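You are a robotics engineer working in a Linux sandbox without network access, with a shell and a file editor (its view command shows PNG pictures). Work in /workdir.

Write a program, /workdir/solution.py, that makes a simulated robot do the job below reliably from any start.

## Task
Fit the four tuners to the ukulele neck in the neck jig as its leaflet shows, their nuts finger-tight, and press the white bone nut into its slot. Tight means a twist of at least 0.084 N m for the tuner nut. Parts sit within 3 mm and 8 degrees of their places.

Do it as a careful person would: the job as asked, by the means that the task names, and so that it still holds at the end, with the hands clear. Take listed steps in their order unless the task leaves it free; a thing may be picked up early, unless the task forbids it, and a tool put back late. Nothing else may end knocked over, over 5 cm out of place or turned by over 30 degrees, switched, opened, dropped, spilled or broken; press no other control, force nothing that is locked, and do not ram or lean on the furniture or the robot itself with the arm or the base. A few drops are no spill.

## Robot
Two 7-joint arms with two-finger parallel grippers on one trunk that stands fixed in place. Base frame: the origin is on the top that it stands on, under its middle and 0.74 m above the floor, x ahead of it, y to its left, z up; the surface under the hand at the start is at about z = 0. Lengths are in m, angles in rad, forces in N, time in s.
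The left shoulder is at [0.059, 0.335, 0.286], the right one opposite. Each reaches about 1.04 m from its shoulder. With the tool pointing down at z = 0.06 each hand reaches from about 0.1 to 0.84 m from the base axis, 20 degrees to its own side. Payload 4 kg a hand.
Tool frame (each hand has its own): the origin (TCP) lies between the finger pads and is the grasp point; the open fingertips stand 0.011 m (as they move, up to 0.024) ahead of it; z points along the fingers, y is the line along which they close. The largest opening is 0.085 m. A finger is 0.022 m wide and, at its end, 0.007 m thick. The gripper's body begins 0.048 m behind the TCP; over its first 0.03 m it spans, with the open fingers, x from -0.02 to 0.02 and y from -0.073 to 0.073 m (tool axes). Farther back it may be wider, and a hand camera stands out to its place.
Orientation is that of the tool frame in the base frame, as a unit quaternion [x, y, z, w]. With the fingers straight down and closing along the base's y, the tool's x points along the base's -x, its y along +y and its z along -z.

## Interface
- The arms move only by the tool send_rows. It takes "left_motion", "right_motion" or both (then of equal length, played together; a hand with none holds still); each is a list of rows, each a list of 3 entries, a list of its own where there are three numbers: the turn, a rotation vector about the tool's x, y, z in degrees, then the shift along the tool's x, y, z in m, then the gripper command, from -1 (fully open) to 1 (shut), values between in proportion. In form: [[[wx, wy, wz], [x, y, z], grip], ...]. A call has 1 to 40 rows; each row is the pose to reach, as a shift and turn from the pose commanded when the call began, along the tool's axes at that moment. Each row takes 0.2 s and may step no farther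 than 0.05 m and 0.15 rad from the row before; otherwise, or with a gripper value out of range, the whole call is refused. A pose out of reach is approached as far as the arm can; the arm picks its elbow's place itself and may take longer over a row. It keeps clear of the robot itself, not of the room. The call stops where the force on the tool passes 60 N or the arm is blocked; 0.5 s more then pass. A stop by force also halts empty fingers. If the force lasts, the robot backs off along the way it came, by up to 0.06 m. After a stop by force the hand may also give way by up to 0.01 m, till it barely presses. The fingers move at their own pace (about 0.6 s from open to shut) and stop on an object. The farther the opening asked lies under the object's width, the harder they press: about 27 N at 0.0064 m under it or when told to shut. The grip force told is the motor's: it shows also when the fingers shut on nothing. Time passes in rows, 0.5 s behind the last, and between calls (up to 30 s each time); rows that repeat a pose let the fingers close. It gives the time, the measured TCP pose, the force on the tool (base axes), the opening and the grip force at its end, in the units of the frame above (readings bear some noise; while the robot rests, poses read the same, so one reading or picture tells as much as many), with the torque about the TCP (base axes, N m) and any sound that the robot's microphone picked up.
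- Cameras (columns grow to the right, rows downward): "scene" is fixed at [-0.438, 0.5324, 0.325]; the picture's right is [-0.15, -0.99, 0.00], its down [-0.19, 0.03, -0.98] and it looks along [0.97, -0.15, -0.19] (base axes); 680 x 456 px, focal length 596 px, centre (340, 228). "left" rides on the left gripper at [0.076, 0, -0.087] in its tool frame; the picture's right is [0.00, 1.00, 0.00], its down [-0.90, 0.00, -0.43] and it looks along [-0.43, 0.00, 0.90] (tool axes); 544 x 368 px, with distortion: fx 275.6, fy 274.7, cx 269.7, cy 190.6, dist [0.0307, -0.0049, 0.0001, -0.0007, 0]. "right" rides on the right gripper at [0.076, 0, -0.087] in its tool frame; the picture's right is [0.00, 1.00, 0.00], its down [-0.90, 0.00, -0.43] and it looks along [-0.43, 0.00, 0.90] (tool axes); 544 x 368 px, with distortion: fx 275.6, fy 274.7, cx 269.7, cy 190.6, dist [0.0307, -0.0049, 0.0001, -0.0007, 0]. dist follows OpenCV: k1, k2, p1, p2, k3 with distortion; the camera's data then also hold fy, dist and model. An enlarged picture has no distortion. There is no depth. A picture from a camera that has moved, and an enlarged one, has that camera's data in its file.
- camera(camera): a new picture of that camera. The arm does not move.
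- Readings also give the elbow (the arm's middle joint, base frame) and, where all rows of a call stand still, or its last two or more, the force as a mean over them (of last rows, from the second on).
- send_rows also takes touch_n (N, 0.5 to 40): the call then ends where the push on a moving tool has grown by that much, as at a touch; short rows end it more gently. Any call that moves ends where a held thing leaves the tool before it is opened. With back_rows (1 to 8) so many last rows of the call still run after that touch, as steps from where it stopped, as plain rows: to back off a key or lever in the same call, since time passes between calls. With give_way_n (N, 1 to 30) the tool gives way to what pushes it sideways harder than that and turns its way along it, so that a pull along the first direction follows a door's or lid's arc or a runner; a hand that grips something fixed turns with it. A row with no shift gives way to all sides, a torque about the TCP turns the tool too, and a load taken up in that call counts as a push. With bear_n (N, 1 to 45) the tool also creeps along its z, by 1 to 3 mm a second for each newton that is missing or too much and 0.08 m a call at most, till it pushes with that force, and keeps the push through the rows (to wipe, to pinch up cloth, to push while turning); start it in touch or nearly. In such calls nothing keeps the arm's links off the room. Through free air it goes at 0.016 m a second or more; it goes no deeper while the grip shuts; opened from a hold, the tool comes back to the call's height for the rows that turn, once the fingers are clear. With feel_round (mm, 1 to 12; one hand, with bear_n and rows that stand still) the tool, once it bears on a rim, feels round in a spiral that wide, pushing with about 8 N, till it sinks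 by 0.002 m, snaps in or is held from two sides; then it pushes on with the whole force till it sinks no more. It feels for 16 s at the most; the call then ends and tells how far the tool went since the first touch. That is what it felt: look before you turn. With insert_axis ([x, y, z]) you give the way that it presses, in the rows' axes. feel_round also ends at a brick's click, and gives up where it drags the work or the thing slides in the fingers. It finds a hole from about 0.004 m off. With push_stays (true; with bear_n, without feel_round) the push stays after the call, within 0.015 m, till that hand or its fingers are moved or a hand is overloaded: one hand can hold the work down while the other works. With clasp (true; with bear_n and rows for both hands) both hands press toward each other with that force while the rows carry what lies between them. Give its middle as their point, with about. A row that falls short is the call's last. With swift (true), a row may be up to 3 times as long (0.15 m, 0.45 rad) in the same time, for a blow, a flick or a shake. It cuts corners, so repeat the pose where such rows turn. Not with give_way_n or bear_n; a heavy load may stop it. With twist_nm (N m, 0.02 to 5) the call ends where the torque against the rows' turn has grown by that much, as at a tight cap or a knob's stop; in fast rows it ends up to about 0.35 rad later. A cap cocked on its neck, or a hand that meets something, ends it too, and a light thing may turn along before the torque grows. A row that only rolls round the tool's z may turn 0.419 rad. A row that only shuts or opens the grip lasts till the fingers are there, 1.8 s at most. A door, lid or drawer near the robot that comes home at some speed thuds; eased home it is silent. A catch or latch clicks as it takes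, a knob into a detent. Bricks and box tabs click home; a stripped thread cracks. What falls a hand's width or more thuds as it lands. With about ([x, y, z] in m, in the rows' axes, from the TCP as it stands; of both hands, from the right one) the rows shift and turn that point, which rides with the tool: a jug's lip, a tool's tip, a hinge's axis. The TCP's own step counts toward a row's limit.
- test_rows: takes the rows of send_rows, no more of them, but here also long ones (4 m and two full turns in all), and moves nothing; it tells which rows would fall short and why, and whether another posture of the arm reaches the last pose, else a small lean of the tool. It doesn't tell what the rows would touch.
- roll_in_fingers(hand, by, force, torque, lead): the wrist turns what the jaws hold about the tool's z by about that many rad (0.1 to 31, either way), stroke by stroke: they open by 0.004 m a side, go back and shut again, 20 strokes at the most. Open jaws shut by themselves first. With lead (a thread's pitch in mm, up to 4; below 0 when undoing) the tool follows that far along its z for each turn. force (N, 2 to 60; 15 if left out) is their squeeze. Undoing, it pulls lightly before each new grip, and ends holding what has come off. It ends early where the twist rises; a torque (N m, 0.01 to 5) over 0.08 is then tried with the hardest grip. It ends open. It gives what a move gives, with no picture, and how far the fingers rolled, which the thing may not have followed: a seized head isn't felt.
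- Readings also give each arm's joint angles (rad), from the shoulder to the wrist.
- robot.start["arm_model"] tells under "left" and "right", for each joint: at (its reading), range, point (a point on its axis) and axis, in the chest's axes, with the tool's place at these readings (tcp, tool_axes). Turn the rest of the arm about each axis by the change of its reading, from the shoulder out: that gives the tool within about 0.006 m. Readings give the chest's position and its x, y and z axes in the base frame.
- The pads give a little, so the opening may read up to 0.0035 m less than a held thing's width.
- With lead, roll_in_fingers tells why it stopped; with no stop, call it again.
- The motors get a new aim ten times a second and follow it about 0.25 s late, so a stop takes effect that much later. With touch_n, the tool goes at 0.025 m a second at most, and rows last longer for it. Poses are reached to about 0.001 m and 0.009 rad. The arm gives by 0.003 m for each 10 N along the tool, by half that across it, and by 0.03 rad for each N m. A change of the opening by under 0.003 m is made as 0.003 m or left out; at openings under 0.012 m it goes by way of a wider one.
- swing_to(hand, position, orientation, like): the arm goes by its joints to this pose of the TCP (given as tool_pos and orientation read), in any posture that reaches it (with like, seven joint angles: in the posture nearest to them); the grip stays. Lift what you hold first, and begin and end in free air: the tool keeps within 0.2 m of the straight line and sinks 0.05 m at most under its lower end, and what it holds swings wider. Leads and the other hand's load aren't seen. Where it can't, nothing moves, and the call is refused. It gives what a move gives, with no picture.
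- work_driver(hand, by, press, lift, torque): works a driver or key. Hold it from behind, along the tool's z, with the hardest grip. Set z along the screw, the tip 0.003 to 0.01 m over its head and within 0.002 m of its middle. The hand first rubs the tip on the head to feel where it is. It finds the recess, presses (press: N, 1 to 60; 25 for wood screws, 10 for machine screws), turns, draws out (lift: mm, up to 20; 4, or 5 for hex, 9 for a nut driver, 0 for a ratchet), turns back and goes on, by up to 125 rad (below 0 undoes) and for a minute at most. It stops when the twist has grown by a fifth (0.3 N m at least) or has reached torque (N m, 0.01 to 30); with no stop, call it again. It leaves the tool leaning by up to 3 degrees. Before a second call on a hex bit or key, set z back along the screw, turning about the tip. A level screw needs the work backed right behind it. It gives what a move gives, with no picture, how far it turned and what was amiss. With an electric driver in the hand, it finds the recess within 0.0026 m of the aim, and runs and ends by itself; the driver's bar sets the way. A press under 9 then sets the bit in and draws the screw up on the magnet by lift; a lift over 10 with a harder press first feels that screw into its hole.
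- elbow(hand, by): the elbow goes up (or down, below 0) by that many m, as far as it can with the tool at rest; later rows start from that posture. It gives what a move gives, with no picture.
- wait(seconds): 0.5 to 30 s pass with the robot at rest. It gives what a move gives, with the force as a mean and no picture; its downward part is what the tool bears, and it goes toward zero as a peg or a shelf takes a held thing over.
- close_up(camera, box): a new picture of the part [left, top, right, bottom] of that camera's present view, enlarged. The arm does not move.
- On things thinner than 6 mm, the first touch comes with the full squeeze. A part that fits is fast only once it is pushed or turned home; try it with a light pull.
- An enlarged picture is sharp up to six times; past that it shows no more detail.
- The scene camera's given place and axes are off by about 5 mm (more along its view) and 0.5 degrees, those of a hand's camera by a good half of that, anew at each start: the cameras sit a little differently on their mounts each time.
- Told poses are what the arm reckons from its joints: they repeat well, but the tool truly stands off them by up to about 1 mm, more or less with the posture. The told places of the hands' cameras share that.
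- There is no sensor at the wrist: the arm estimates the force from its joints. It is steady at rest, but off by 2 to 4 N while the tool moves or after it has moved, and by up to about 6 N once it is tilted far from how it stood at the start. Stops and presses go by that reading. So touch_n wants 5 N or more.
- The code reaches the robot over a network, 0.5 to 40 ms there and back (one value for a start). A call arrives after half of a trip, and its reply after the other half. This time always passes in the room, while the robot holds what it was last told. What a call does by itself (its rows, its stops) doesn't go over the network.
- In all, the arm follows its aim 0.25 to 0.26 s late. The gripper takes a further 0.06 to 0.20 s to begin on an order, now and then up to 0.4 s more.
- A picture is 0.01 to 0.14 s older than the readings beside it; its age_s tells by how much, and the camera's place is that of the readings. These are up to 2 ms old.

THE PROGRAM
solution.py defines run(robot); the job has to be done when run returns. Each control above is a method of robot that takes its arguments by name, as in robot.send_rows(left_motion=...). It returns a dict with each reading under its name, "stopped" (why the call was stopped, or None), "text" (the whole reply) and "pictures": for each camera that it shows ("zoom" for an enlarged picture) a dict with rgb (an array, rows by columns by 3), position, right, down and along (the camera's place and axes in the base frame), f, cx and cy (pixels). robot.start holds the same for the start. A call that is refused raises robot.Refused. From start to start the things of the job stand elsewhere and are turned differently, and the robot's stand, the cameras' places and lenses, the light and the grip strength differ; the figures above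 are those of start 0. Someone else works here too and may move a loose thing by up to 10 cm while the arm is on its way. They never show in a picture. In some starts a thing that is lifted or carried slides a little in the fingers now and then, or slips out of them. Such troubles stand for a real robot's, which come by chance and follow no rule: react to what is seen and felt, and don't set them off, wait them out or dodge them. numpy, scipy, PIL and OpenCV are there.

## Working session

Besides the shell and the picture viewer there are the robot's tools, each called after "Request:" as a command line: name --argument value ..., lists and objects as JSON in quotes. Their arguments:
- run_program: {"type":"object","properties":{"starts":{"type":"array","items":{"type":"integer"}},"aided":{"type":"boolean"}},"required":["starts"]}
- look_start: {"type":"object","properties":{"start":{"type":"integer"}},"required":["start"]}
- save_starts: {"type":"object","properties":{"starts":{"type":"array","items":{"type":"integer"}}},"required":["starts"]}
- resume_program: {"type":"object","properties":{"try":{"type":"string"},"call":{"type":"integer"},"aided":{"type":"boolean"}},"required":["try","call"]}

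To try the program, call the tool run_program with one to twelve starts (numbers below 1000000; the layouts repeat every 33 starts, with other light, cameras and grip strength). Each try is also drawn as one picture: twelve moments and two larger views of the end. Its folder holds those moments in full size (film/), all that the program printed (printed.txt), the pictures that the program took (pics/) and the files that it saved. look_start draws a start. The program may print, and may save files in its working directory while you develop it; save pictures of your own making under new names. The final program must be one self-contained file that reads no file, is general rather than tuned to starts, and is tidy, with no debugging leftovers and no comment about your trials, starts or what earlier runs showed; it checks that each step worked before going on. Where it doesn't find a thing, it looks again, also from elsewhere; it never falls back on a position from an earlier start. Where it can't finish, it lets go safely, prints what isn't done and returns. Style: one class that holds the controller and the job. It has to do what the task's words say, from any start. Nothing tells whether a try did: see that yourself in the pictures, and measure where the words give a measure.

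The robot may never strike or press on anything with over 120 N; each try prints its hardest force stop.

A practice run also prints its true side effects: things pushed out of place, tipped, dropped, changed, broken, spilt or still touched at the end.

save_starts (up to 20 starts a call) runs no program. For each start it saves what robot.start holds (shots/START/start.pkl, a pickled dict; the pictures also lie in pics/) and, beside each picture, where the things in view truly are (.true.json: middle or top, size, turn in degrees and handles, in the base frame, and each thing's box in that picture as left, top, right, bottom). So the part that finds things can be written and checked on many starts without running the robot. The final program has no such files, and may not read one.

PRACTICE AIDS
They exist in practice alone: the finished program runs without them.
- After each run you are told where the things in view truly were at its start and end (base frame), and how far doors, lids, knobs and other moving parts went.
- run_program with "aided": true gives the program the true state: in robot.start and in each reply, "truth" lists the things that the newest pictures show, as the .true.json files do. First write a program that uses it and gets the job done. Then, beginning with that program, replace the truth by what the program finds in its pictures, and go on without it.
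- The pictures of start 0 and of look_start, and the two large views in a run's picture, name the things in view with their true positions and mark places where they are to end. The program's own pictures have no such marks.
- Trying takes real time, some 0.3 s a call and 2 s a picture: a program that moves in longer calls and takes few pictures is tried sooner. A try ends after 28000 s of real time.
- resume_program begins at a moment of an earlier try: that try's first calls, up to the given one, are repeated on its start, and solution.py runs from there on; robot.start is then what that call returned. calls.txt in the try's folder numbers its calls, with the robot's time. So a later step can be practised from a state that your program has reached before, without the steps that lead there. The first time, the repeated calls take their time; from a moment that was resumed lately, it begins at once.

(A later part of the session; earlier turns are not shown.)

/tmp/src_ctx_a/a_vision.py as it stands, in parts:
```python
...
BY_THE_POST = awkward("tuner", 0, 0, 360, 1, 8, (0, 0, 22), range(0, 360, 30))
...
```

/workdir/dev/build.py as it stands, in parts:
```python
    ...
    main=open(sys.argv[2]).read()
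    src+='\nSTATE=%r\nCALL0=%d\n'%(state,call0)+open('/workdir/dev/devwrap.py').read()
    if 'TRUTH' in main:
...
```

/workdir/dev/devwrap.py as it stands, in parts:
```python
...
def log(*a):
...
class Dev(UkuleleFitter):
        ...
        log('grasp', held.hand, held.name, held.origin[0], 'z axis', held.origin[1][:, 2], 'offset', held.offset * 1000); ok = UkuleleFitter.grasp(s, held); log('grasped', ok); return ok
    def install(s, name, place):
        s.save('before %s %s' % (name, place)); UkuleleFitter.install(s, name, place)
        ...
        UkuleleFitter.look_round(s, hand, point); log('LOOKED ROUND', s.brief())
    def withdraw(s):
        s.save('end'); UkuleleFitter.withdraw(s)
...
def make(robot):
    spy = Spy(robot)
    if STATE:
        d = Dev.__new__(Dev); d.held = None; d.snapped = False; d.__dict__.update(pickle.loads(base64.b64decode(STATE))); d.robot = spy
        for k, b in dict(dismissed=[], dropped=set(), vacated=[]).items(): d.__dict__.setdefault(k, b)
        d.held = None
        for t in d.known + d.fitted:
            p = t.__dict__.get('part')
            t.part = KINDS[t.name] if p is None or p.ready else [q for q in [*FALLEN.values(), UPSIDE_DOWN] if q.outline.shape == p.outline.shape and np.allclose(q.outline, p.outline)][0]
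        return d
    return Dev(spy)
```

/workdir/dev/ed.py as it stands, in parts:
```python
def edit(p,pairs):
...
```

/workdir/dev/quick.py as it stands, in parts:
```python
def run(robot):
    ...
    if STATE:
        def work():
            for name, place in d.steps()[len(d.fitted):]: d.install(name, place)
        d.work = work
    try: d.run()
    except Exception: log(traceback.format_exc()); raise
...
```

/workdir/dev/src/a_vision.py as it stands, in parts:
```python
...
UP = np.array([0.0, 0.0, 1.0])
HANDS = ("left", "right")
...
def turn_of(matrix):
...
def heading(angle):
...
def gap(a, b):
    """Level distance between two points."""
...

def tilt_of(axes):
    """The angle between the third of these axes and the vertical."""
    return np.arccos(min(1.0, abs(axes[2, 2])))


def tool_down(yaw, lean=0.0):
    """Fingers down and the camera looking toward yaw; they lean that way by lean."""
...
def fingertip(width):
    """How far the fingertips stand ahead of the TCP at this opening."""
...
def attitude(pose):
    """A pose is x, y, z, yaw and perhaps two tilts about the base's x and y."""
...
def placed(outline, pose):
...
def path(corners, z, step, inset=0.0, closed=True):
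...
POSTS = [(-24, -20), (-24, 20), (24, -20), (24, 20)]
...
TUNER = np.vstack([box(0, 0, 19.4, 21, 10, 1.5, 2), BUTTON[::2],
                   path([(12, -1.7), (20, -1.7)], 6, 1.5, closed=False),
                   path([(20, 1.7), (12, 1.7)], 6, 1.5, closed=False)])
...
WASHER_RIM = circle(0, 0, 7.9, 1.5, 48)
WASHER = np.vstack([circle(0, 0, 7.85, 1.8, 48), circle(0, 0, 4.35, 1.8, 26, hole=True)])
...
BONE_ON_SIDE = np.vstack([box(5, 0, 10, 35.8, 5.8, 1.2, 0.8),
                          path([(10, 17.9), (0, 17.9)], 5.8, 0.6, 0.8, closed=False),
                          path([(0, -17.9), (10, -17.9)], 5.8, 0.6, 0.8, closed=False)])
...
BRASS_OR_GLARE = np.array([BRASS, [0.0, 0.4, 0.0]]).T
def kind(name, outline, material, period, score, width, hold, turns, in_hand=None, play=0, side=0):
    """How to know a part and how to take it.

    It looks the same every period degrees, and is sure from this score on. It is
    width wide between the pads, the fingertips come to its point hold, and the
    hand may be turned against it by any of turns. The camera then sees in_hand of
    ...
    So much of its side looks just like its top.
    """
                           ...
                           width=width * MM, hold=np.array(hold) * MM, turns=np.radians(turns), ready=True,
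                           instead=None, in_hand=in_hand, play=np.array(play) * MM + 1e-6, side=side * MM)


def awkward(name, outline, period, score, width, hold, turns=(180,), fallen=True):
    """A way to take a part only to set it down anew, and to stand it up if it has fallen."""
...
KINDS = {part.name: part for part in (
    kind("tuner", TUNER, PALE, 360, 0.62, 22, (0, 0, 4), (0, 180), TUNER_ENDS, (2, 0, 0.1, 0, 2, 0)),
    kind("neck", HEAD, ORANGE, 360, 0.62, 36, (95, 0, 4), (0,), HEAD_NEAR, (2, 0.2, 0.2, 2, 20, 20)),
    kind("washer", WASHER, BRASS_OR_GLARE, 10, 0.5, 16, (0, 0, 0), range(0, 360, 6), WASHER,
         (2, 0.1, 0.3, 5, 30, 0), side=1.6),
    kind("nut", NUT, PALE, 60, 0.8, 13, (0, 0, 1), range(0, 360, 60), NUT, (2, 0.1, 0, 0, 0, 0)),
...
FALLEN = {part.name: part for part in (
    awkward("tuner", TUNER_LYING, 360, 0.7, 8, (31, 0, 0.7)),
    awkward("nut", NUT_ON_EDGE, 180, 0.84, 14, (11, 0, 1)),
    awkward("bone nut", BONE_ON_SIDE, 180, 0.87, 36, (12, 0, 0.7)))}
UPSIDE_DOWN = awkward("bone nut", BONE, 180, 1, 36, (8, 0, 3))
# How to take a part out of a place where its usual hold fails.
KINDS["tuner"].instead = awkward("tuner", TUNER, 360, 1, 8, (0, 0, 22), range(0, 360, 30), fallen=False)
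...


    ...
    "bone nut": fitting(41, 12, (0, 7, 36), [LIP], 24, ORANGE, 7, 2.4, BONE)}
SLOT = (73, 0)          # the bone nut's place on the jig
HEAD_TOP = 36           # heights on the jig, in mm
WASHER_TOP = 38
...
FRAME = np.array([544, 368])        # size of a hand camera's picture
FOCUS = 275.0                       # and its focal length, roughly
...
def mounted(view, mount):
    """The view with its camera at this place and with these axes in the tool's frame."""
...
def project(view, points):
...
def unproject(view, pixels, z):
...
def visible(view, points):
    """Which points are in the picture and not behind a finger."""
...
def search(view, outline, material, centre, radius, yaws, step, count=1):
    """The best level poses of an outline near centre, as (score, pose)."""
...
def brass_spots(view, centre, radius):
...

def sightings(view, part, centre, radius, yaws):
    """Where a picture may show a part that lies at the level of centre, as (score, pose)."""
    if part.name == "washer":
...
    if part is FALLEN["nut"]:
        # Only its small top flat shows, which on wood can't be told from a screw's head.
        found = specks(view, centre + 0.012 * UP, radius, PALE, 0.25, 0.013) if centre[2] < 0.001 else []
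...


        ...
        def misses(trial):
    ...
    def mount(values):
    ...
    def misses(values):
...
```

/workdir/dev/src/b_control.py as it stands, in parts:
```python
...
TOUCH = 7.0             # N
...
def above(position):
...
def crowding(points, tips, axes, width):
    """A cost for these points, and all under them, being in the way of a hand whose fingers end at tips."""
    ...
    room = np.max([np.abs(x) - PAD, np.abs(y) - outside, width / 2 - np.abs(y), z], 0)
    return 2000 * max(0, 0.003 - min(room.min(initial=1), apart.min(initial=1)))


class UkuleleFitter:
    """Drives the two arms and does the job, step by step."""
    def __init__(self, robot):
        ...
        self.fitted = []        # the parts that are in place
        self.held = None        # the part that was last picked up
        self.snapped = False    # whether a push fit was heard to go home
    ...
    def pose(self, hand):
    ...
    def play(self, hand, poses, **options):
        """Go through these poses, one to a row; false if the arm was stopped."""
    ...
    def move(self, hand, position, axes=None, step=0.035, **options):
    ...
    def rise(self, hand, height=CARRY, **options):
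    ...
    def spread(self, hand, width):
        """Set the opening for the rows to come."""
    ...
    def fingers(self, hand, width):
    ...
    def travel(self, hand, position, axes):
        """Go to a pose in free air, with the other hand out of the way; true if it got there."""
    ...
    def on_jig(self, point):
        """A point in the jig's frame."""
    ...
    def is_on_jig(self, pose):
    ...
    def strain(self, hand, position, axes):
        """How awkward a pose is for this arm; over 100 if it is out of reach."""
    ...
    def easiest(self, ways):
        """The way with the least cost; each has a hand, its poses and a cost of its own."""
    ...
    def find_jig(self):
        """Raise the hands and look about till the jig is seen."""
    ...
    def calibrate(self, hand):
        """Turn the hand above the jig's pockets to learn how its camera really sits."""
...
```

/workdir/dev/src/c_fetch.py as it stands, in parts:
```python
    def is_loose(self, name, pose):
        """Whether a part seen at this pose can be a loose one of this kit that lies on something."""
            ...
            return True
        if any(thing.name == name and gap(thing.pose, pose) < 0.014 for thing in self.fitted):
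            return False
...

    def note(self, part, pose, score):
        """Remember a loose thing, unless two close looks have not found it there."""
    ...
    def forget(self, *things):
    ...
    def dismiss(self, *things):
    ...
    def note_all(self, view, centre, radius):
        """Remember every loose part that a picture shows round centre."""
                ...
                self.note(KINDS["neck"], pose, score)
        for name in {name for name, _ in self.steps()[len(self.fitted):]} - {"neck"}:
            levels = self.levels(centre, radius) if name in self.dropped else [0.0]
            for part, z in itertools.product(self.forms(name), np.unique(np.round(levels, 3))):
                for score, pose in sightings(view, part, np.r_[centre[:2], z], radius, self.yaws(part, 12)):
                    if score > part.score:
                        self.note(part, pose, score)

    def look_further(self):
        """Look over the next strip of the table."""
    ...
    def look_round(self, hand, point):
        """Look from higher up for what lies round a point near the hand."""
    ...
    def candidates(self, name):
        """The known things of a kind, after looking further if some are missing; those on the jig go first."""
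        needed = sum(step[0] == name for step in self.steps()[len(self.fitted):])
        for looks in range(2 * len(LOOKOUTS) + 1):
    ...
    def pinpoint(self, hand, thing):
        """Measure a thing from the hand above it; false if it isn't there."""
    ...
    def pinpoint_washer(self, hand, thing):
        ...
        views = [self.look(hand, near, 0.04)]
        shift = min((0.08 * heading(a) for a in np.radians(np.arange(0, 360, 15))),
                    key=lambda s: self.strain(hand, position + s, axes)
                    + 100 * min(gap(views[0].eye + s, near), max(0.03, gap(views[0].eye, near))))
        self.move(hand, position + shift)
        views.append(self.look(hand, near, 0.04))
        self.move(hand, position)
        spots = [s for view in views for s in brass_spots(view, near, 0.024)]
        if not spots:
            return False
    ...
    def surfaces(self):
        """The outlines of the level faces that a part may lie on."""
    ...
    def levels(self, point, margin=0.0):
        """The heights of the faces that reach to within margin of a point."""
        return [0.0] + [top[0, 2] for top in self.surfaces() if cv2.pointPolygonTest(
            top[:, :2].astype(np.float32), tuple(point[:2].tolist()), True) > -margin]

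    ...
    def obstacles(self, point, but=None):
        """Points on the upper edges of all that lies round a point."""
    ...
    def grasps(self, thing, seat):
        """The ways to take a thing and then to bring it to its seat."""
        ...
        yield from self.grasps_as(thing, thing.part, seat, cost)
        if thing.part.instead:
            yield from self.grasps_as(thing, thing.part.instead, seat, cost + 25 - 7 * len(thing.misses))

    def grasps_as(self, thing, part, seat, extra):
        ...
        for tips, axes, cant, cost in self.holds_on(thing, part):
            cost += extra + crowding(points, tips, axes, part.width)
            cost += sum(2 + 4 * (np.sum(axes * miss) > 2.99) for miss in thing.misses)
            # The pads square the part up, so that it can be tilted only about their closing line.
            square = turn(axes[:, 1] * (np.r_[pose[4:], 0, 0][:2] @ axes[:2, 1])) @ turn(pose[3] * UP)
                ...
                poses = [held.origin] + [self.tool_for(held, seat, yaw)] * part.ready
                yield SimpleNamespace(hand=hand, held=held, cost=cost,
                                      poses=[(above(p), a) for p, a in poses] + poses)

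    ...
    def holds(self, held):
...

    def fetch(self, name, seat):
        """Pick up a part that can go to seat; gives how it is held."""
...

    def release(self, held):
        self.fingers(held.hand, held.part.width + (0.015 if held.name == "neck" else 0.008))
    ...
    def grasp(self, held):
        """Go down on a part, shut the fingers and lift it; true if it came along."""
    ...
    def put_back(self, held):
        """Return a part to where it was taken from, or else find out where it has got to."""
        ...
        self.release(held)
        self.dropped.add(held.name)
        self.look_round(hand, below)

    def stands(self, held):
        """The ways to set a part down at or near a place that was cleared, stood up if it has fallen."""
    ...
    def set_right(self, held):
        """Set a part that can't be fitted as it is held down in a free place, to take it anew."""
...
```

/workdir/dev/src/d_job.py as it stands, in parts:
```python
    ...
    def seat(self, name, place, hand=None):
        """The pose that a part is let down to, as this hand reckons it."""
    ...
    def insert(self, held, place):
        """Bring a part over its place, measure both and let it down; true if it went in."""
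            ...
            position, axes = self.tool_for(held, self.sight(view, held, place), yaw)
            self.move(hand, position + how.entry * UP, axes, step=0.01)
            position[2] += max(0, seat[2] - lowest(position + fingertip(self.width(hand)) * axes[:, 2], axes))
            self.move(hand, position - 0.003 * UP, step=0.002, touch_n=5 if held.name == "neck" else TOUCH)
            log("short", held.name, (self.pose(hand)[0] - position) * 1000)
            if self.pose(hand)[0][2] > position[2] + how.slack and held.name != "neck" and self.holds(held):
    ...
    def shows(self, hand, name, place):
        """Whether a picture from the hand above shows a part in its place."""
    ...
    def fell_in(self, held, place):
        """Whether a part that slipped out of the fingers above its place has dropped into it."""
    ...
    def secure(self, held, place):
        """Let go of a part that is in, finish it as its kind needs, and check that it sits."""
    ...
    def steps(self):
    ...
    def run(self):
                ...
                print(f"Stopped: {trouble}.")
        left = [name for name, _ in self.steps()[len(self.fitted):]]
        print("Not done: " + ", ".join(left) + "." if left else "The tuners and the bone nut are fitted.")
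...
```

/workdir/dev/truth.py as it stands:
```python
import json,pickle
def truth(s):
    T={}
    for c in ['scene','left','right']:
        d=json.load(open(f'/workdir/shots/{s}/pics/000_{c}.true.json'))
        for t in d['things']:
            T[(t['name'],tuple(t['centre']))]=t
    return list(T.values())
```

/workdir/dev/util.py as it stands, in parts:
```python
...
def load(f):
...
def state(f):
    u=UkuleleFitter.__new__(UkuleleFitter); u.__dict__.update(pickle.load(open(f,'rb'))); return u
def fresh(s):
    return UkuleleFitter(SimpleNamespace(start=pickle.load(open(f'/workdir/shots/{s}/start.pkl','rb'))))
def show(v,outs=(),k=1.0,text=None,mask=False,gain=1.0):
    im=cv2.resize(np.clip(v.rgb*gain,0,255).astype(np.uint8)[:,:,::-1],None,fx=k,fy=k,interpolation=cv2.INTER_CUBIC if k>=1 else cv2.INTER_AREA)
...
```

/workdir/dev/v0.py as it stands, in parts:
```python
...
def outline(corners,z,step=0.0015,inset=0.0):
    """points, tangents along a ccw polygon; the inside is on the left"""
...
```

```bash
cd /workdir/runs; f(){ sed -n "/^#$2 /,/^#$3 /p" $1/log.txt | cut -c1-$4; }; f 028_start50 64 135 190 | grep -v "w0.070" | sed 's/ q\[[^]]*\]*//' | head -120
```

```text
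#66 picture v0066_pinpoint
forms [0.77]
pinpoint tuner True [ 0.2045 -0.0503  0.      3.7699] [ 0.205  -0.0494  0.      3.7676] 
grasp left tuner [ 0.205  -0.0494  0.028 ] z axis [ 0.  0. -1.] offset [ 0.      0.     27.9809]
#67 t135.0 send_ l n1  p[0.2051, -0.0492, 0.0869] F[0.0, 0.2, -0.5] T w0.0307 f0 
#68 t138.5 send_ l n15 {'touch_n': 7.0} p[0.2048, -0.0496, 0.0279] F[1.4, -2.0, 0.0] T[0.24, 0.14, -0.11] w0.0307 f0 
#69 t139.6 send_ l n1  p[0.2048, -0.0495, 0.0278] F[1.4, -1.6, 0.1] T w0.0221 f28 
#70 t141.0 send_ l n5  p[0.2048, -0.0493, 0.0923] F[0.4, 0.3, -1.0] T w0.0000 f22 stopped in row 5 (left hand): the held thing left the tool; th
#71 t142.1 send_ l n1  p[0.2048, -0.0496, 0.0925] F[0.6, 0.4, -1.2] T w0.0301 f0 
grasped False
#74 picture v0074_pinpoint
forms [0.88, 0.46]
pinpoint tuner True [ 0.4759 -0.1341  0.      3.1416] [ 0.4777 -0.137   0.      3.0686] 
grasp left tuner [ 0.4777 -0.137   0.028 ] z axis [ 0.  0. -1.] offset [ 0.      0.     27.9809]
#75 t157.7 send_ l n1  p[0.4773, -0.137, 0.0869] F[-1.1, -2.3, 0.6] T w0.0307 f0 
#76 t161.2 send_ l n15 {'touch_n': 7.0} p[0.4774, -0.1374, 0.0281] F[-0.9, -1.5, -0.1] T[0.13, -0.26, -0.21] w0.0307 f0 
#77 t162.2 send_ l n1  p[0.4775, -0.1374, 0.0283] F[-0.7, -1.6, 0.2] T w0.0221 f28 
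#78 t163.7 send_ l n5  p[0.4779, -0.1368, 0.0921] F[2.6, 0.3, -1.5] T w0.0221 f28 
grasped True
#79 t173.1 swing l n0  p[0.3396, 0.1136, 0.0917] F[0.3, 0.5, 0.0] T w0.0221 f28 
#80 t174.0 send_ l n2  p[0.3399, 0.1138, 0.0557] F[-0.9, -0.1, 0.9] T w0.0221 f28 
#81 picture v0081_insert
held tuner 0.92 [ 0.784   0.     -0.0017 -0.      0.2763  0.    ]
mark 0.62 [0.1121 0.3369 0.0505 0.8959]
#82 t174.8 send_ l n1  p[0.3393, 0.1139, 0.0468] F[-0.2, -1.7, -0.5] T w0.0221 f28 
#83 t176.7 send_ l n5 {'touch_n': 7.0} p[0.34, 0.1135, 0.0403] F[-0.3, -0.7, 0.2] T[0.16, -0.18, -0.19] w0.0221 f28 stopped in row 5 (left hand)
short tuner [ 0.4367 -0.6186  0.2346]
#84 t178.1 send_ l n1  p[0.3399, 0.1135, 0.0403] F[-0.2, -0.5, -0.4] T w0.0301 f0 
#85 t179.0 send_ l n2  p[0.3394, 0.1139, 0.0925] F[0.1, -0.8, -1.8] T w0.0301 f0 
#86 picture v0086_shows
shows 0.89 0.8
== state 86 before tuner (24, 20)
#89 picture v0089_pinpoint
forms [0.89, 0.59]
pinpoint tuner True [ 0.205  -0.0494  0.      3.7676] [ 0.2056 -0.0481  0.      3.7558] 
grasp left tuner [ 0.2056 -0.0481  0.028 ] z axis [ 0.  0. -1.] offset [ 0.      0.     27.9809]
#90 t188.3 send_ l n1  p[0.2056, -0.0484, 0.0875] F[-0.8, 0.1, -0.5] T w0.0307 f0 
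#91 t191.8 send_ l n15 {'touch_n': 7.0} p[0.2057, -0.0484, 0.0272] F[-0.6, -0.4, -0.8] T[0.09, -0.15, -0.27] w0.0307 f0 
#92 t192.9 send_ l n1  p[0.2057, -0.0485, 0.0273] F[-0.6, -0.3, -0.7] T w0.0221 f28 
#93 t194.5 send_ l n5  p[0.2058, -0.0485, 0.0924] F[0.3, -2.6, -0.6] T w0.0000 f22 stopped in row 5 (left hand): the held thing left the tool; th
#94 t195.6 send_ l n1  p[0.2058, -0.0486, 0.0923] F[0.2, -2.5, -0.5] T w0.0301 f0 
grasped False
#97 picture v0097_pinpoint
forms [0.26, 0.43]
pinpoint tuner False [ 0.2056 -0.0481  0.      3.7558] [ 0.2056 -0.0481  0.      3.7558] 
#98 t199.2 send_ l n3  p[0.2053, -0.0476, 0.1709] F[0.5, 1.8, -2.2] T w0.0848 f0 
#99 picture v0099_look_round
LOOKED ROUND ne:0.93(0.446,0.075,0) nu:0.95(0.303,-0.125,0) nu:0.93(0.213,0.007,0) nu:0.94(0.498,-0.070,0) nu:0.95(0.463,-0.094,0) bo:0.94(0.333,-0.050,0) wa:1.00(0.407,-0.160,12) wa:1.00(0.
#102 picture v0102_pinpoint
forms [0.53, 0.87]
pinpoint tuner True [ 0.2176 -0.0721  0.      5.0265] [ 0.2145 -0.0729 -0.      5.2556] True
grasp left tuner [ 0.2305 -0.0994  0.0249] z axis [ 0.  0. -1.] offset [-31.     -0.     24.865]
#103 t208.8 send_ l n2  p[0.2306, -0.0998, 0.0873] F[-2.3, -1.2, -0.2] T w0.0173 f0 
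#104 t212.5 send_ l n16 {'touch_n': 7.0} p[0.2306, -0.0991, 0.0244] F[-1.5, 1.2, 0.9] T[-0.18, -0.29, -0.1] w0.0173 f0 
#105 t213.4 send_ l n1  p[0.2306, -0.0991, 0.0243] F[-1.6, 1.4, 0.9] T w0.0077 f27 
#106 t214.7 send_ l n5  p[0.2308, -0.1001, 0.0897] F[-0.2, -2.0, -1.4] T w0.0000 f21 stopped in row 5 (left hand): the held thing left the tool;
#107 t215.8 send_ l n1  p[0.2307, -0.0997, 0.09] F[-0.3, -2.3, -1.0] T w0.0160 f0 
grasped False
#110 picture v0110_pinpoint
forms [0.32, 0.24]
pinpoint tuner False [ 0.2145 -0.0729 -0.      5.2556] [ 0.2145 -0.0729 -0.      5.2556] True
#111 t219.5 send_ l n3  p[0.2302, -0.0993, 0.1704] F[-0.6, -1.5, -1.9] T w0.0851 f0 
#112 picture v0112_look_round
LOOKED ROUND ne:0.93(0.446,0.075,0) nu:0.96(0.303,-0.125,0) nu:0.95(0.213,0.006,0) nu:0.94(0.498,-0.070,0) nu:0.95(0.463,-0.094,0) bo:0.94(0.333,-0.051,0) wa:1.00(0.407,-0.160,12) wa:1.00(0.
#115 picture v0115_pinpoint
forms [0.87, 0.64]
pinpoint tuner True [ 0.2277 -0.0945  0.      4.8171] [ 0.2274 -0.0937 -0.      4.8334] 
grasp left tuner [ 0.2274 -0.0937  0.0462] z axis [ 0.  0. -1.] offset [ 0.     0.    46.165]
#116 t226.8 send_ l n1  p[0.227, -0.0938, 0.0872] F[-2.5, -2.9, -2.1] T w0.0173 f0 
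#117 t229.5 send_ l n11 {'touch_n': 7.0} p[0.2272, -0.0938, 0.0461] F[0.8, -1.1, 1.0] T[0.25, 0.11, -0.17] w0.0173 f0 
#118 t230.4 send_ l n1  p[0.2272, -0.0938, 0.0461] F[0.8, -1.1, 1.1] T w0.0077 f28 
#119 t231.6 send_ l n4  p[0.2274, -0.0937, 0.092] F[1.3, -0.4, -3.4] T w0.0000 f21 stopped in row 4 (left hand): the held thing left the tool; th
#120 t232.5 send_ l n1  p[0.2275, -0.0937, 0.092] F[1.4, -1.2, -3.8] T w0.0160 f0 
grasped False
#123 picture v0123_pinpoint
forms [0.92, 0.42]
pinpoint tuner True [ 0.2274 -0.0937 -0.      4.8334] [ 0.2252 -0.0779 -0.      4.961 ] 
grasp left tuner [ 0.2252 -0.0779  0.0462] z axis [ 0.  0. -1.] offset [ 0.     0.    46.165]
#124 t237.9 send_ l n2  p[0.2249, -0.078, 0.0875] F[-1.2, -2.3, -1.8] T w0.0173 f0 
#125 t240.6 send_ l n11 {'touch_n': 7.0} p[0.225, -0.0782, 0.0457] F[0.4, -1.3, -1.0] T[0.24, -0.1, -0.06] w0.0173 f0 
#126 t241.8 send_ l n1  p[0.225, -0.0782, 0.0458] F[0.5, -1.4, -0.8] T w0.0077 f28 
#127 t243.1 send_ l n4  p[0.2251, -0.0779, 0.0929] F[0.5, -1.1, -2.7] T w0.0077 f28 
grasped True
EV right tuner False (array([ 0.2252, -0.0779,  0.    ]), 0)
#128 t243.9 swing l n0  p[0.2252, -0.0779, 0.0921] F[0.3, -1.1, -2.8] T w0.0077 f28 
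#129 t244.6 send_ l n1  p[0.2252, -0.0779, 0.0922] F[0.5, -1.2, -2.7] T w0.0077 f28 
#130 t247.5 send_ l n12 {'touch_n': 14.0} p[0.2252, -0.0785, 0.0461] F[-1.6, -0.4, 2.7] T[0.11, -0.23, -0.22] w0.0077 f28 
#131 t248.4 send_ l n1  p[0.2251, -0.0784, 0.0446] F[-0.8, -0.9, -0.5] T w0.0163 f0 
#132 t249.3 send_ l n2  p[0.2255, -0.0775, 0.093] F[-1.0, -0.8, -2.8] T w0.0163 f0 
#135 picture v0135_pinpoint
```

```bash
cd /workdir/runs; f(){ sed -n "/^#$2 /,/^#$3 /p" $1/log.txt | cut -c1-$4; }; f 028_start52 292 345 200 | grep -v "w0.070" | sed 's/ q\[[^]]*\]*//' | grep -v "picture" | head -50; echo ...; grep -E "^(pinpoint|grasp)" 028_start52/log.txt | tail -5;  echo; f 028_start62 238 256 250 | sed 's/ q\[[^]]*\]*//'
```

```text
#292 t634.2 send_ r n1  p[0.3496, -0.2104, 0.0366] F[-2.1, -0.1, 0.1] T w0.0192 f0 
#293 t635.2 send_ r n1  p[0.3496, -0.2104, 0.0366] F[-2.3, -0.4, 0.3] T w0.0160 f8 
#294 t635.9 send_ r n1  p[0.3495, -0.2106, 0.0415] F[-2.3, 0.7, -0.8] T w0.0160 f8 
#295 t637.3 send_ r n1  p[0.3495, -0.2105, 0.0414] F[-2.1, 0.7, -0.7] T w0.0160 f26 
#296 t638.6 send_ r n4  p[0.3495, -0.2106, 0.0919] F[-2.0, -0.5, 0.0] T w0.0160 f26 
grasped True
#297 t641.1 swing r n0  p[0.3068, 0.036, 0.0922] F[-1.5, -0.7, 0.1] T w0.0000 f22 stopped (right hand): the held thing left the tool; the commanded pose is
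PUT BACK washer
#298 t642.3 send_ r n1  p[0.3085, 0.0339, 0.0921] F[-2.1, 0.5, -0.1] T w0.0239 f0 
#299 t643.4 send_ r n3  p[0.309, 0.0333, 0.1709] F[-1.8, 1.6, 0.6] T w0.0848 f0 
LOOKED ROUND nu:0.96(0.147,0.037,0) nu:0.94(0.160,-0.123,0) nu:0.95(0.364,-0.042,0) nu:0.97(0.411,-0.222,0) wa:1.00(0.362,-0.132,12) bo:0.91(0.175,-0.231,0) wa:1.00(0.311,0.033,15)
washer 0.84 [ 0.3122  0.034   0.0159  0.     -0.5541 -0.0176]
pinpoint washer True [0.3114 0.0331 0.015  0.    ] [ 0.3123  0.034   0.0162  0.     -0.5541 -0.0176] 
washer 0.72 [ 0.3124  0.0334  0.0145 -0.     -0.0095  0.1752]
pinpoint washer True [ 0.3123  0.034   0.0162  0.     -0.5541 -0.0176] [ 0.3124  0.0337  0.015  -0.     -0.      0.    ] 
washer 0.8 [0.3119 0.0336 0.0141 0.     0.0999 0.2799]
pinpoint washer True [ 0.3124  0.0337  0.015  -0.     -0.      0.    ] [0.3119 0.0336 0.0143 0.     0.0999 0.2799] 
washer 0.75 [0.3129 0.0328 0.0141 0.     0.1944 0.2818]
pinpoint washer True [0.3119 0.0336 0.0143 0.     0.0999 0.2799] [0.3132 0.0327 0.0147 0.     0.1944 0.2818] 
grasp right washer [0.3206 0.0289 0.0373] z axis [ 0.  0. -1.] offset [-8.3324 -0.0467 22.607 ]
#325 t684.6 send_ r n3  p[0.3206, 0.029, 0.0873] F[-1.2, 1.5, 0.0] T w0.0252 f0 
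#326 t687.1 send_ r n13 {'touch_n': 7.0} p[0.3211, 0.0291, 0.0595] F[-2.1, -0.4, 1.9] T[0.2, -0.19, 0.02] w0.0256 f0 stopped in row 10 (right hand): the fo
#327 t688.0 send_ r n1  p[0.3204, 0.029, 0.0921] F[-2.1, 0.5, 0.4] T w0.0252 f0 
grasped False
washer 0.82 [ 0.3124  0.0327  0.014   0.     -0.0365  0.3304]
pinpoint washer True [0.3132 0.0327 0.0147 0.     0.1944 0.2818] [ 0.3127  0.0326  0.0146  0.     -0.0365  0.3304] 
washer 0.83 [ 0.3129  0.0327  0.0145  0.     -0.1845  0.2884]
pinpoint washer True [ 0.3127  0.0326  0.0146  0.     -0.0365  0.3304] [ 0.3131  0.0327  0.0147  0.     -0.1845  0.2884] 
...
pinpoint washer True [ 0.3127  0.0328  0.0142 -0.     -0.1438  0.2355] [0.3133 0.0335 0.0151 0.     0.0454 0.4035] 
pinpoint washer True [0.3133 0.0335 0.0151 0.     0.0454 0.4035] [ 0.313   0.0325  0.0148  0.     -0.1908  0.3024] 
pinpoint washer True [ 0.313   0.0325  0.0148  0.     -0.1908  0.3024] [ 0.3133  0.0333  0.0152 -0.     -0.0239  0.4146] 
pinpoint washer True [ 0.3133  0.0333  0.0152 -0.     -0.0239  0.4146] [ 0.3132  0.0326  0.015   0.     -0.1987  0.3299] 
pinpoint washer True [ 0.3132  0.0326  0.015   0.     -0.1987  0.3299] [ 0.313   0.0335  0.015  -0.     -0.1641  0.3447] 

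#238 picture v0238_pinpoint_washer
#239 t466.7 send_ r n3  p[0.3908, -0.1792, 0.0923] F[-0.8, 0.3, -1.7] T w0.0707 f0 
#240 picture v0240_pinpoint_washer
#241 t467.9 send_ r n3  p[0.3341, -0.1218, 0.0921] F[0.4, -1.1, -0.3] T w0.0707 f0 
washer 0.89 [ 0.341  -0.1294  0.0112 -0.     -0.7776 -0.4432]
pinpoint washer True [ 0.3399 -0.1287  0.0124 -0.     -0.7817 -0.511 ] [ 0.3403 -0.1287  0.0122 -0.     -0.7776 -0.4432] 
grasp right washer [ 0.3353 -0.122   0.0332] z axis [ 0.2659 -0.3442 -0.9004] offset [ 1.5764 -0.1086 22.5643]
#242 t470.5 send_ r n1  p[0.3355, -0.1224, 0.0864] F[-0.3, -0.8, -1.5] T w0.0243 f0 
#243 t473.8 send_ r n14 {'touch_n': 7.0} p[0.3353, -0.1219, 0.0334] F[-0.9, -0.7, -2.1] T[-0.01, -0.21, 0.18] w0.0243 f0 
#244 t474.7 send_ r n1  p[0.3352, -0.1219, 0.0333] F[-0.8, -0.5, -1.8] T w0.0198 f0 
#245 t475.7 send_ r n1  p[0.3351, -0.1215, 0.0337] F[-1.3, 0.3, -0.7] T w0.0160 f8 
#246 t476.4 send_ r n1  p[0.3347, -0.1226, 0.0373] F[-0.7, -0.2, -2.5] T w0.0160 f8 
#247 t477.4 send_ r n1  p[0.3349, -0.1222, 0.0371] F[-0.4, -0.3, -2.7] T w0.0160 f34 
#248 t478.7 send_ r n4  p[0.3353, -0.1221, 0.0918] F[0.1, -0.8, -2.5] T w0.0160 f33 
grasped True
#249 t481.9 swing r n0  p[0.2443, 0.0339, 0.0795] F[0.9, 1.5, 1.1] T w0.0000 f27 stopped (right hand): the held thing left the tool; the commanded pose is now the measured one
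PUT BACK washer
#250 t483.1 send_ r n1  p[0.2443, 0.0337, 0.0794] F[0.3, 0.6, 1.2] T w0.0239 f0 
#251 t484.2 send_ r n3  p[0.2442, 0.0335, 0.1706] F[0.3, -0.5, 1.7] T w0.0851 f0 
#252 picture v0252_look_round
LOOKED ROUND nu:0.94(0.249,-0.097,0) bo:0.89(0.093,-0.163,0) nu:0.95(0.418,-0.148,0) nu:0.93(0.432,-0.182,0) nu:0.96(0.200,-0.243,0)
#253 t488.6 swing r n0  p[0.2727, 0.2136, 0.2889] F[0.7, -1.6, 0.6] T w0.0851 f0 
#254 picture v0254_look_further
#255 picture v0255_look_further
known nu:0.94(0.249,-0.097,0) bo:0.89(0.093,-0.163,0) nu:0.95(0.418,-0.148,0) nu:0.93(0.432,-0.182,0) nu:0.96(0.200,-0.243,0)
#256 t493.6 swing r n0  p[0.3827, 0.1379, 0.2956] F[-0.3, 0.8, -0.1] T w0.0851 f0 
```

```bash
cd /workdir; ls runs/028_start52/v03[0-3]* | head -12; python3 dev/util.py 2 1.0 runs/028_start52/v0300_look_round.pkl $(ls runs/028_start52/v03*pinpoint_washer.pkl | head -2) runs/028_start62/v0252_look_round.pkl
```

```text
runs/028_start52/v0300_look_round.pkl
runs/028_start52/v0303_pinpoint_washer.pkl
runs/028_start52/v0305_pinpoint_washer.pkl
runs/028_start52/v0309_pinpoint_washer.pkl
runs/028_start52/v0311_pinpoint_washer.pkl
runs/028_start52/v0315_pinpoint_washer.pkl
runs/028_start52/v0317_pinpoint_washer.pkl
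runs/028_start52/v0321_pinpoint_washer.pkl
runs/028_start52/v0323_pinpoint_washer.pkl
runs/028_start52/v0330_pinpoint_washer.pkl
runs/028_start52/v0332_pinpoint_washer.pkl
runs/028_start52/v0336_pinpoint_washer.pkl
```

View /workdir/dev/m.png

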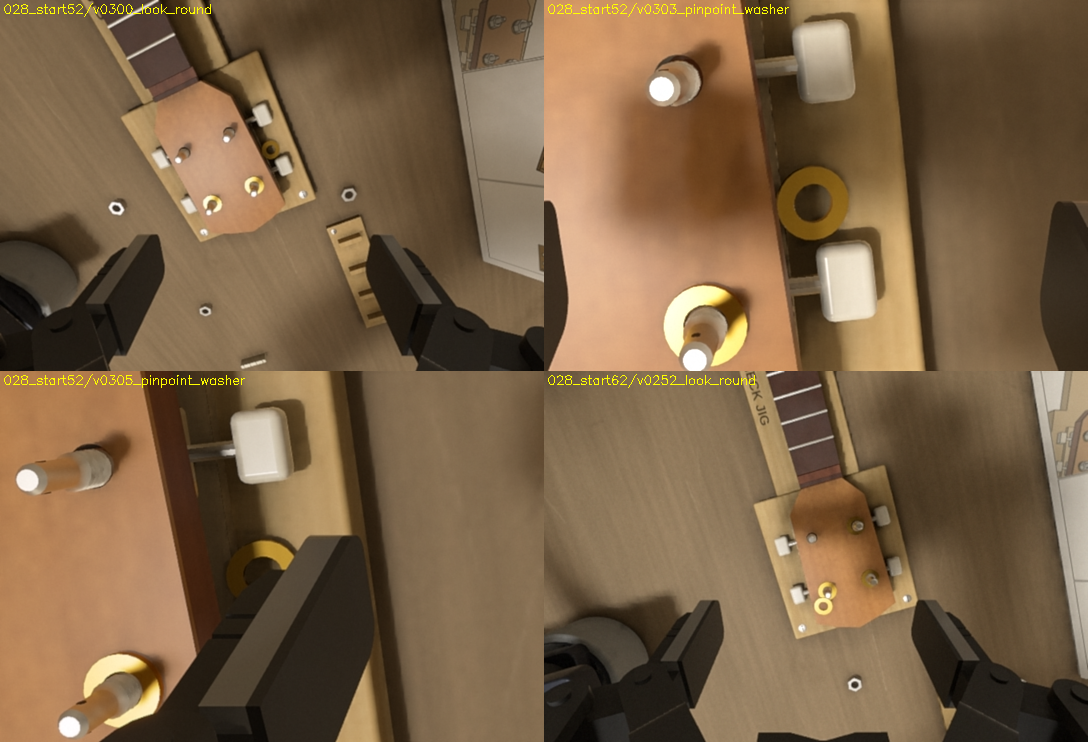

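```bash
cd /workdir/dev; cp -r src /tmp/src_028; cat > /tmp/e4.py <<'EOF'
import sys; sys.path.insert(0,'/workdir/dev')
from ed import edit
edit('a_vision.py',[
('''                           instead=None, in_hand=in_hand,''','''                           fallen=False, instead=None, in_hand=in_hand,'''),
('''# How to take a part out of a place where its usual hold fails.
KINDS["tuner"].instead = awkward("tuner", TUNER, 360, 1, 8, (0, 0, 22), range(0, 360, 30), fallen=False)
FALLEN["bone nut"].instead = awkward("bone nut", BONE_ON_SIDE, 180, 1, 10, (5, 0, 0.7), (90, 270), fallen=False)
''','''BY_THE_POST = awkward("tuner", TUNER, 360, 1, 8, (0, 0, 22), range(0, 360, 30), fallen=False)
'''),
('''                           fallen=False, instead=None, in_hand=in_hand,''','''                           fallen=False, in_hand=in_hand,'''),
('''SLOT = (73, 0)          # the bone nut's place on the jig
HEAD_TOP''','''STEPS = ([("tuner", post) for post in POSTS] + [("neck", (0, 0))]
         + [(name, post) for name in ("washer", "nut") for post in POSTS] + [("bone nut", (73, 0))])
HEAD_TOP'''),
('''def sightings(view, part, centre, radius, yaws):
    """Where a picture may show a part that lies at the level of centre, as (score, pose)."""
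    if part.name == "washer":
        return [(1.0, pose) for pose in brass_spots(view, np.r_[centre[:2], max(centre[2], 0.012)], radius)]
''','''def sightings(view, part, centre, radius, yaws):
    """Where a picture may show a part that lies at the level of centre, as (score, pose)."""
    if part.name == "washer":
        rings = search(view, WASHER, BRASS_OR_GLARE, centre, radius, [0], 0.0008, 6)
        return [(1.0, pose) for pose in brass_spots(view, centre, radius)] + [r for r in rings if r[0] > 0.8]
'''),
('''def tilt_of(axes):''','''def encloses(outline, point, margin=0.0):
    """Whether a point is, seen from above, within an outline or less than margin outside it."""
    return cv2.pointPolygonTest(outline[:, :2].astype(np.float32), tuple(point[:2].tolist()), True) > -margin


def tilt_of(axes):'''),
])
edit('b_control.py',[
('''    return 2000 * max(0, 0.003 - min(room.min(initial=1), apart.min(initial=1)))''',
'''    least = min(room.min(initial=1), apart.min(initial=1))
    return 2000 * max(0, 0.003 - least) + 6000 * max(0, -least)'''),
('''        self.held = None        # the part''','''        self.shaken = False     # whether something has fallen near the tuners in the jig
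        self.held = None        # the part'''),
])
edit('c_fetch.py',[
('''        if any(thing.name == name and gap(thing.pose, pose) < 0.014 for thing in self.fitted):''',
 '''        if any(thing.name == name and gap(thing.pose, pose) < 0.009 for thing in self.fitted):'''),
('''    def note(self, part, pose, score):''','''    def in_sight(self, view, point):
        """Whether no face lies between the camera and a point."""
        return not any(top[0, 2] > point[2] + 0.009 and encloses(top, unproject(view, project(view, point), top[0, 2]))
                       for top in self.surfaces())

    def note(self, part, pose, score):'''),
('''        for name in {name for name, _ in self.steps()[len(self.fitted):]} - {"neck"}:
            levels = self.levels(centre, radius) if name in self.dropped else [0.0]
''','''        for name in {name for name, _ in self.todo()} - {"neck"}:
            levels = self.levels(centre, radius) if name in self.dropped else [0.012 * (name == "washer")]
'''),
('''                    if score > part.score:
                        self.note(part, pose, score)

    def look_further''','''                    if score > part.score and self.in_sight(view, pose[:3]):
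                        self.note(part, pose, score)

    def look_further'''),
('''for step in self.steps()[len(self.fitted):])''','''for step in self.todo())'''),
('''        shift = min((0.08 * heading(a) for a in np.radians(np.arange(0, 360, 15))),
                    key=lambda s: self.strain(hand, position + s, axes)
                    + 100 * min(gap(views[0].eye + s, near), max(0.03, gap(views[0].eye, near))))
        self.move(hand, position + shift)
''','''        rim, eye = placed(WASHER_RIM, thing.pose)[::6, :3], views[0].eye

        def drawback(shift):
            hidden = np.mean([not (visible(views[0], point - shift, framed=False)
                                   and self.in_sight(views[0], point, shift)) for point in rim])
            return (self.strain(hand, position + shift, axes) + 10 * hidden
                    + 100 * min(gap(eye + shift, near), max(0.03, gap(eye, near))))

        self.move(hand, position + min((0.08 * heading(a) for a in np.radians(np.arange(0, 360, 15))), key=drawback))
'''),
('''        spots = [s for view in views for s in brass_spots(view, near, 0.024)]
        if not spots:''','''        spots = [pose for view in views for _, pose in sightings(view, thing.part, near, 0.024, [0])
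                 if self.is_loose("washer", pose)]
        if not spots:'''),
('''        return [0.0] + [top[0, 2] for top in self.surfaces() if cv2.pointPolygonTest(
            top[:, :2].astype(np.float32), tuple(point[:2].tolist()), True) > -margin]''',
'''        return [0.0] + [top[0, 2] for top in self.surfaces() if encloses(top, point, margin)]'''),
('''        if thing.part.instead:
            yield from self.grasps_as(thing, thing.part.instead, seat, cost + 25 - 7 * len(thing.misses))
''','''        if thing.part is KINDS["tuner"]:
            yield from self.grasps_as(thing, BY_THE_POST, seat, 25 - 7 * len(thing.misses))
        if thing.name in self.dropped - {"tuner", "neck"}:
            yield from self.rakes(thing, cost + 18 - 2 * len(thing.misses))

    def rakes(self, thing, extra):
        """The ways to draw a low part along under the shut fingertips, to where there is more room."""
        top = placed(thing.part.outline, thing.pose)[:, :3]
        middle, points = top.mean(0), self.obstacles(thing.pose[:3], thing)

        def room(shift, floor):
            higher = points[points[:, 2] > floor + 0.001]
            return gap((top[::4] + shift).T[..., None], higher.T).min(initial=0.025)

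        now, drags = room(0 * UP, thing.pose[2]), []
        for angle, length in itertools.product(np.radians(np.arange(0, 360, 45)), (0.012, 0.024, 0.04)):
            drag = length * heading(self.jig[3] + angle)
            narrowest = min(room(t * drag, thing.pose[2]) for t in np.linspace(0.004 / length, 1, 12))
            gain = room(drag, max(self.levels(middle + drag, -0.002))) - now
            if gain > 0.003 and narrowest > min(now, 0.002):
                drags.append((100 * length - 400 * gain, drag))
        for (cost, drag), turned in itertools.product(sorted(drags, key=lambda d: d[0])[:3], range(8)):
            axes = tool_down(self.jig[3] + turned * np.pi / 4)
            for x, y in itertools.product((0, 0.006, -0.006, 0.012, -0.012), (0, 0.007, -0.007)):
                tips, far = middle + axes @ [x, y, 0], np.hypot(x, y)
                cramped = max(crowding(points, tips + t * drag, axes, 0) for t in (0, 0.5, 1))
                start = tips + fingertip(0) * UP
                for hand in self.jig_for:
                    yield SimpleNamespace(hand=hand, thing=thing, held=None, drag=drag,
                                          poses=[(above(start), axes), (start, axes)],
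                                          cost=extra + 10 + cost + 200 * far + cramped / 2 + missed(thing, axes))

    def rake(self, way):
        hand, start = way.hand, way.poses[1][0]
        self.spread(hand, 0)
        self.move(hand, above(start) - 0.005 * UP, way.poses[1][1])
        self.fingers(hand, 0)
        self.move(hand, start - 0.003 * UP, step=0.004, touch_n=TOUCH)
        if self.pose(hand)[0][2] < start[2] + 0.005:
            self.play(hand, [self.aim[hand]] * 4, bear_n=5)
            self.move(hand, self.pose(hand)[0] + way.drag - 0.001 * UP, step=0.004, touch_n=2 * TOUCH)
            way.thing.pose[:3] += (self.pose(hand)[0] - start) * [1, 1, 0]
        log("EV rake", way.thing.name, self.on_jig(start) * 1000, way.drag @ attitude(self.jig) * 1000, (self.pose(hand)[0] - start) * 1000)
        way.thing.misses.append(way.poses[1][1])
        self.rise(hand)
'''),
('''            cost += sum(2 + 4 * (np.sum(axes * miss) > 2.99) for miss in thing.misses)
''',''),
('''            cost += extra + crowding(points, tips, axes, part.width)
''','''            cost += extra + crowding(points, tips, axes, part.width) + missed(thing, axes)
'''),
('''                yield SimpleNamespace(hand=hand, held=held, cost=cost,
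''','''                yield SimpleNamespace(hand=hand, thing=thing, held=held, cost=cost,
'''),
('''        self.dropped.add(held.name)
        self.look_round(hand, below)
''','''        self.dropped.add(held.name)
        self.shaken |= held.name in ("tuner", "neck")
        self.look_round(hand, below)
'''),
])
edit('b_control.py',[('''class UkuleleFitter:''','''def missed(thing, axes):
    """A cost for the failed tries on a thing, most for those with the hand turned like this."""
    return sum(2 + 4 * (np.sum(axes * miss) > 2.99) for miss in thing.misses)


class UkuleleFitter:''')])
edit('c_fetch.py',[('''            hidden = np.mean([not (visible(views[0], point - shift, framed=False)
                                   and self.in_sight(views[0], point, shift)) for point in rim])
''','''            view = mounted(SimpleNamespace(**{**vars(views[0]), "tcp": position + shift, "f": FOCUS,
                                              "centre": FRAME / 2, "size": FRAME}), self.mount[hand])
            hidden = np.mean([not (visible(view, point) and self.in_sight(view, point)) for point in rim])
'''),('''min(gap(eye + shift, near), max(0.03, gap(eye, near))))''','''min(gap(view.eye, near), max(0.03, gap(views[0].eye, near))))'''),
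('''        rim, eye = placed(WASHER_RIM, thing.pose)[::6, :3], views[0].eye
''','''        rim = placed(WASHER_RIM, thing.pose)[::6, :3]
''')])
p='/workdir/dev/src/c_fetch.py'; s=open(p).read()
a=s.index('    def fetch('); b=s.index('    def release(')
s=s[:a]+'''    def approach(self, name, seat):
        """Go above the part that is easiest to take and measure it; gives the way to take it, if it is there."""
        things = self.candidates(name)
        for looks in range(3):
            way = self.easiest([way for thing in things for way in self.grasps(thing, seat)])
            if way is None:
                self.dismiss(*things)
                return None
            (position, axes), (tcp, tool), things = way.poses[0], self.aim[way.hand], [way.thing]
            if looks and gap(tcp, position) < 0.025 and np.linalg.norm(turn_of(tool @ axes.T)) < 0.3:
                break
            self.fingers(way.hand, 0.07)
            arrived = self.travel(way.hand, position, axes)
            if not arrived or looks < 2 and not self.pinpoint(way.hand, way.thing):
                way.thing.misses.append(axes)
                if arrived:
                    self.dismiss(way.thing)
                    self.look_round(way.hand, way.thing.pose[:3])
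                return None
        return way

    def fetch(self, name, seat):
        """Pick up a part that can go to seat; gives how it is held."""
        self.dismissed = []
        for _ in range(30):
            way = self.approach(name, seat)
            if way is None:
                continue
            held, thing = way.held, way.thing
            if held is None:
                self.rake(way)
            elif self.grasp(held):
                self.forget(thing)
                self.dismissed = []
                self.vacated += [thing.pose[:3]] * int(thing.pose[2] < 0.003 and name != "neck")
                in_the_way = name == "tuner" and any(t.name == name and self.is_on_jig(t.pose) for t in self.known)
                if held.part.ready and not in_the_way:
                    return held
                self.set_right(held)
            else:
                thing.misses.append(held.origin[1])
                self.dropped.add(name)
                self.shaken |= name == "tuner" and self.is_on_jig(thing.pose)
                if len(thing.misses) > (16 if thing.part.ready else 5):
                    self.dismiss(thing)
        raise RuntimeError(f"no {name} could be picked up")

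'''+s[b:]
open(p,'w').write(s)
p='/workdir/dev/src/d_job.py'; s=open(p).read()
a=s.index('    def install('); b=s.index('    def withdraw(')
s=s[:a]+'''    def todo(self):
        done = [(thing.name, thing.place) for thing in self.fitted]
        return [step for step in STEPS if step not in done]

    def install(self, name, place):
        """Fetch a part and fit it; one that is lost or does not go in is left for another try."""
        held = self.fetch(name, self.seat(name, place))
        hand, self.snapped = held.hand, False
        if self.insert(held, place) or self.fell_in(held, place):
            position, axes = self.pose(hand)
            if self.secure(held, place):
                self.fitted.append(SimpleNamespace(name=name, place=place, part=held.part, pose=self.seat(name, place),
                                                   seen_from=(hand, above(position), axes)))
                return
            if name == "nut":
                raise RuntimeError("a nut would not go down its thread")
            self.travel(hand, above(position), axes)
            self.grasp(SimpleNamespace(**{**vars(held), "origin": (position, axes)}))
        self.put_back(held)

    def check_tuners(self):
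        """Take the tuners that no longer sit in their pockets for loose ones again."""
        self.shaken = False
        for tuner in list(self.fitted):
            hand = tuner.seen_from[0]
            if self.travel(*tuner.seen_from) and not self.shows(hand, tuner.name, tuner.place):
                log("EV unseated", tuner.place)
                self.fitted = [thing for thing in self.fitted if thing is not tuner]
                self.dropped.add("tuner")
                self.look_round(hand, tuner.pose[:3])

    def work(self):
        self.find_jig()
        for hand in reversed(HANDS):
            if gap(self.shoulder[hand], self.jig) < 0.68:
                self.calibrate(hand)
        for _ in range(3):
            self.look_further()
        self.finish()

    def finish(self):
        for _ in range(2 * len(STEPS)):
            if self.shaken:
                self.check_tuners()
            if self.todo():
                self.install(*self.todo()[0])

'''+s[b:]
s=s.replace('''for name, _ in self.steps()[len(self.fitted):]]''','''for name, _ in self.todo()]''')
s=s.replace('''            self.move(hand, position + how.entry * UP, axes, step=0.01)
''','''            self.move(hand, position + how.entry * UP, axes, step=0.01)
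            if not self.holds(held):
                return False
''')
open(p,'w').write(s)
EOF
python3 /tmp/e4.py
python3 - <<'EOF'
from ed import edit
for f in ('full.py','quick.py'):
    edit('/workdir/dev/'+f,[('''        def work():
            for name, place in d.steps()[len(d.fitted):]: d.install(name, place)
        d.work = work
''','''        d.work = d.finish
''')])
edit('/workdir/dev/devwrap.py',[("dict(dismissed=[], dropped=set(), vacated=[])","dict(dismissed=[], dropped=set(), vacated=[], shaken=False)"),
("        return d\n    return Dev","        for t, (n, p) in zip(d.fitted, STEPS): t.__dict__.setdefault('place', p)\n        return d\n    return Dev")])
edit('/workdir/dev/util.py',[("u.__dict__.update(pickle.load(open(f,'rb'))); return u","""u.__dict__.update(pickle.load(open(f,'rb')))
    for t,(n,p) in zip(u.fitted,STEPS): t.__dict__.setdefault('place',p)
    for t in u.known+u.fitted: t.part=KINDS[t.name] if t.__dict__.get('part',KINDS[t.name]).ready else FALLEN[t.name]
    return u""")])
EOF
cat > t27.py <<'EOF'
from util import *
for run,st,vs in (('028_start52','0283',['v0300_look_round']),('028_start62','0217',['v0252_look_round','v0254_look_further','v0255_look_further','v0257_look_further','v0258_look_further','v0260_look_further','v0261_look_further'])):
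    for n in vs:
        u=state(f'/workdir/runs/{run}/state{st}.pkl'); u.dropped={'washer'}; u.known=[]
        v=load(f'/workdir/runs/{run}/{n}.pkl'); t0=time.time()
        u.note_all(v,v.tcp*[1,1,0] if 'round' in n else unproject(v,np.array(v.size)/2,0),0.15 if 'round' in n else 0.24)
        print(n,'%.1f'%(time.time()-t0),[(round(t.score,2),np.round(u.on_jig(t.pose[:3])*1000)) for t in u.known if t.name=='washer'])
        if 'round' in n:
            th=[t for t in u.known if t.name=='washer' and u.is_on_jig(t.pose)][0]; t0=time.time()
            if '52' in run: th.pose=np.r_[0.3125,0.0335,0.0135,0,0,0]
            ways=list(u.grasps(th,u.seat('washer',POSTS[2])))
            for k in (0,1):
                w=u.easiest([w for w in ways if (w.held is None)==k])
                if w: print('rake' if k else 'grasp',round(w.cost,1),w.hand,np.round(u.on_jig(w.poses[-1 if k else 2][0])*1000),np.round(w.poses[0][1].T@attitude(u.jig),2)[1:],w.drag@attitude(u.jig) if k else '')
            print(len(ways),time.time()-t0)
EOF
python3 t27.py
```

```text
v0300_look_round 2.2 [(0.86, array([-76., -92.,  15.])), (1.0, array([ -7., -41.,  15.])), (0.86, array([-154.,  103.,   15.]))]
grasp 20.2 right [ -6. -42.  40.] [[-0.11 -0.99  0.  ]
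 [ 0.34 -0.04 -0.94]] 
rake 30.5 right [ -0. -54.  39.] [[-1. -0.  0.]
 [ 0.  0. -1.]] [-0.   -0.04  0.  ]
720 0.3417665958404541
v0252_look_round 2.0 [(0.89, array([-130.,   22.,   15.])), (0.86, array([-33.,  28.,  44.]))]
grasp 0.0 right [-33.  28.  67.] [[-0.74 -0.67  0.  ]
 [ 0.    0.   -1.  ]] 
rake 23.9 right [-37.  32.  70.] [[-0.71 -0.71  0.  ]
 [ 0.    0.   -1.  ]] [-0.0283 -0.0283  0.    ]
3960 0.4931154251098633
v0254_look_further 4.0 []
v0255_look_further 3.2 []
v0257_look_further 4.0 []
v0258_look_further 1.9 []
v0260_look_further 5.4 [(0.93, array([-134.,   18.,   15.])), (0.89, array([-35.,  24.,  44.]))]
v0261_look_further 3.3 [(0.9, array([-184., -145.,   14.]))]
```

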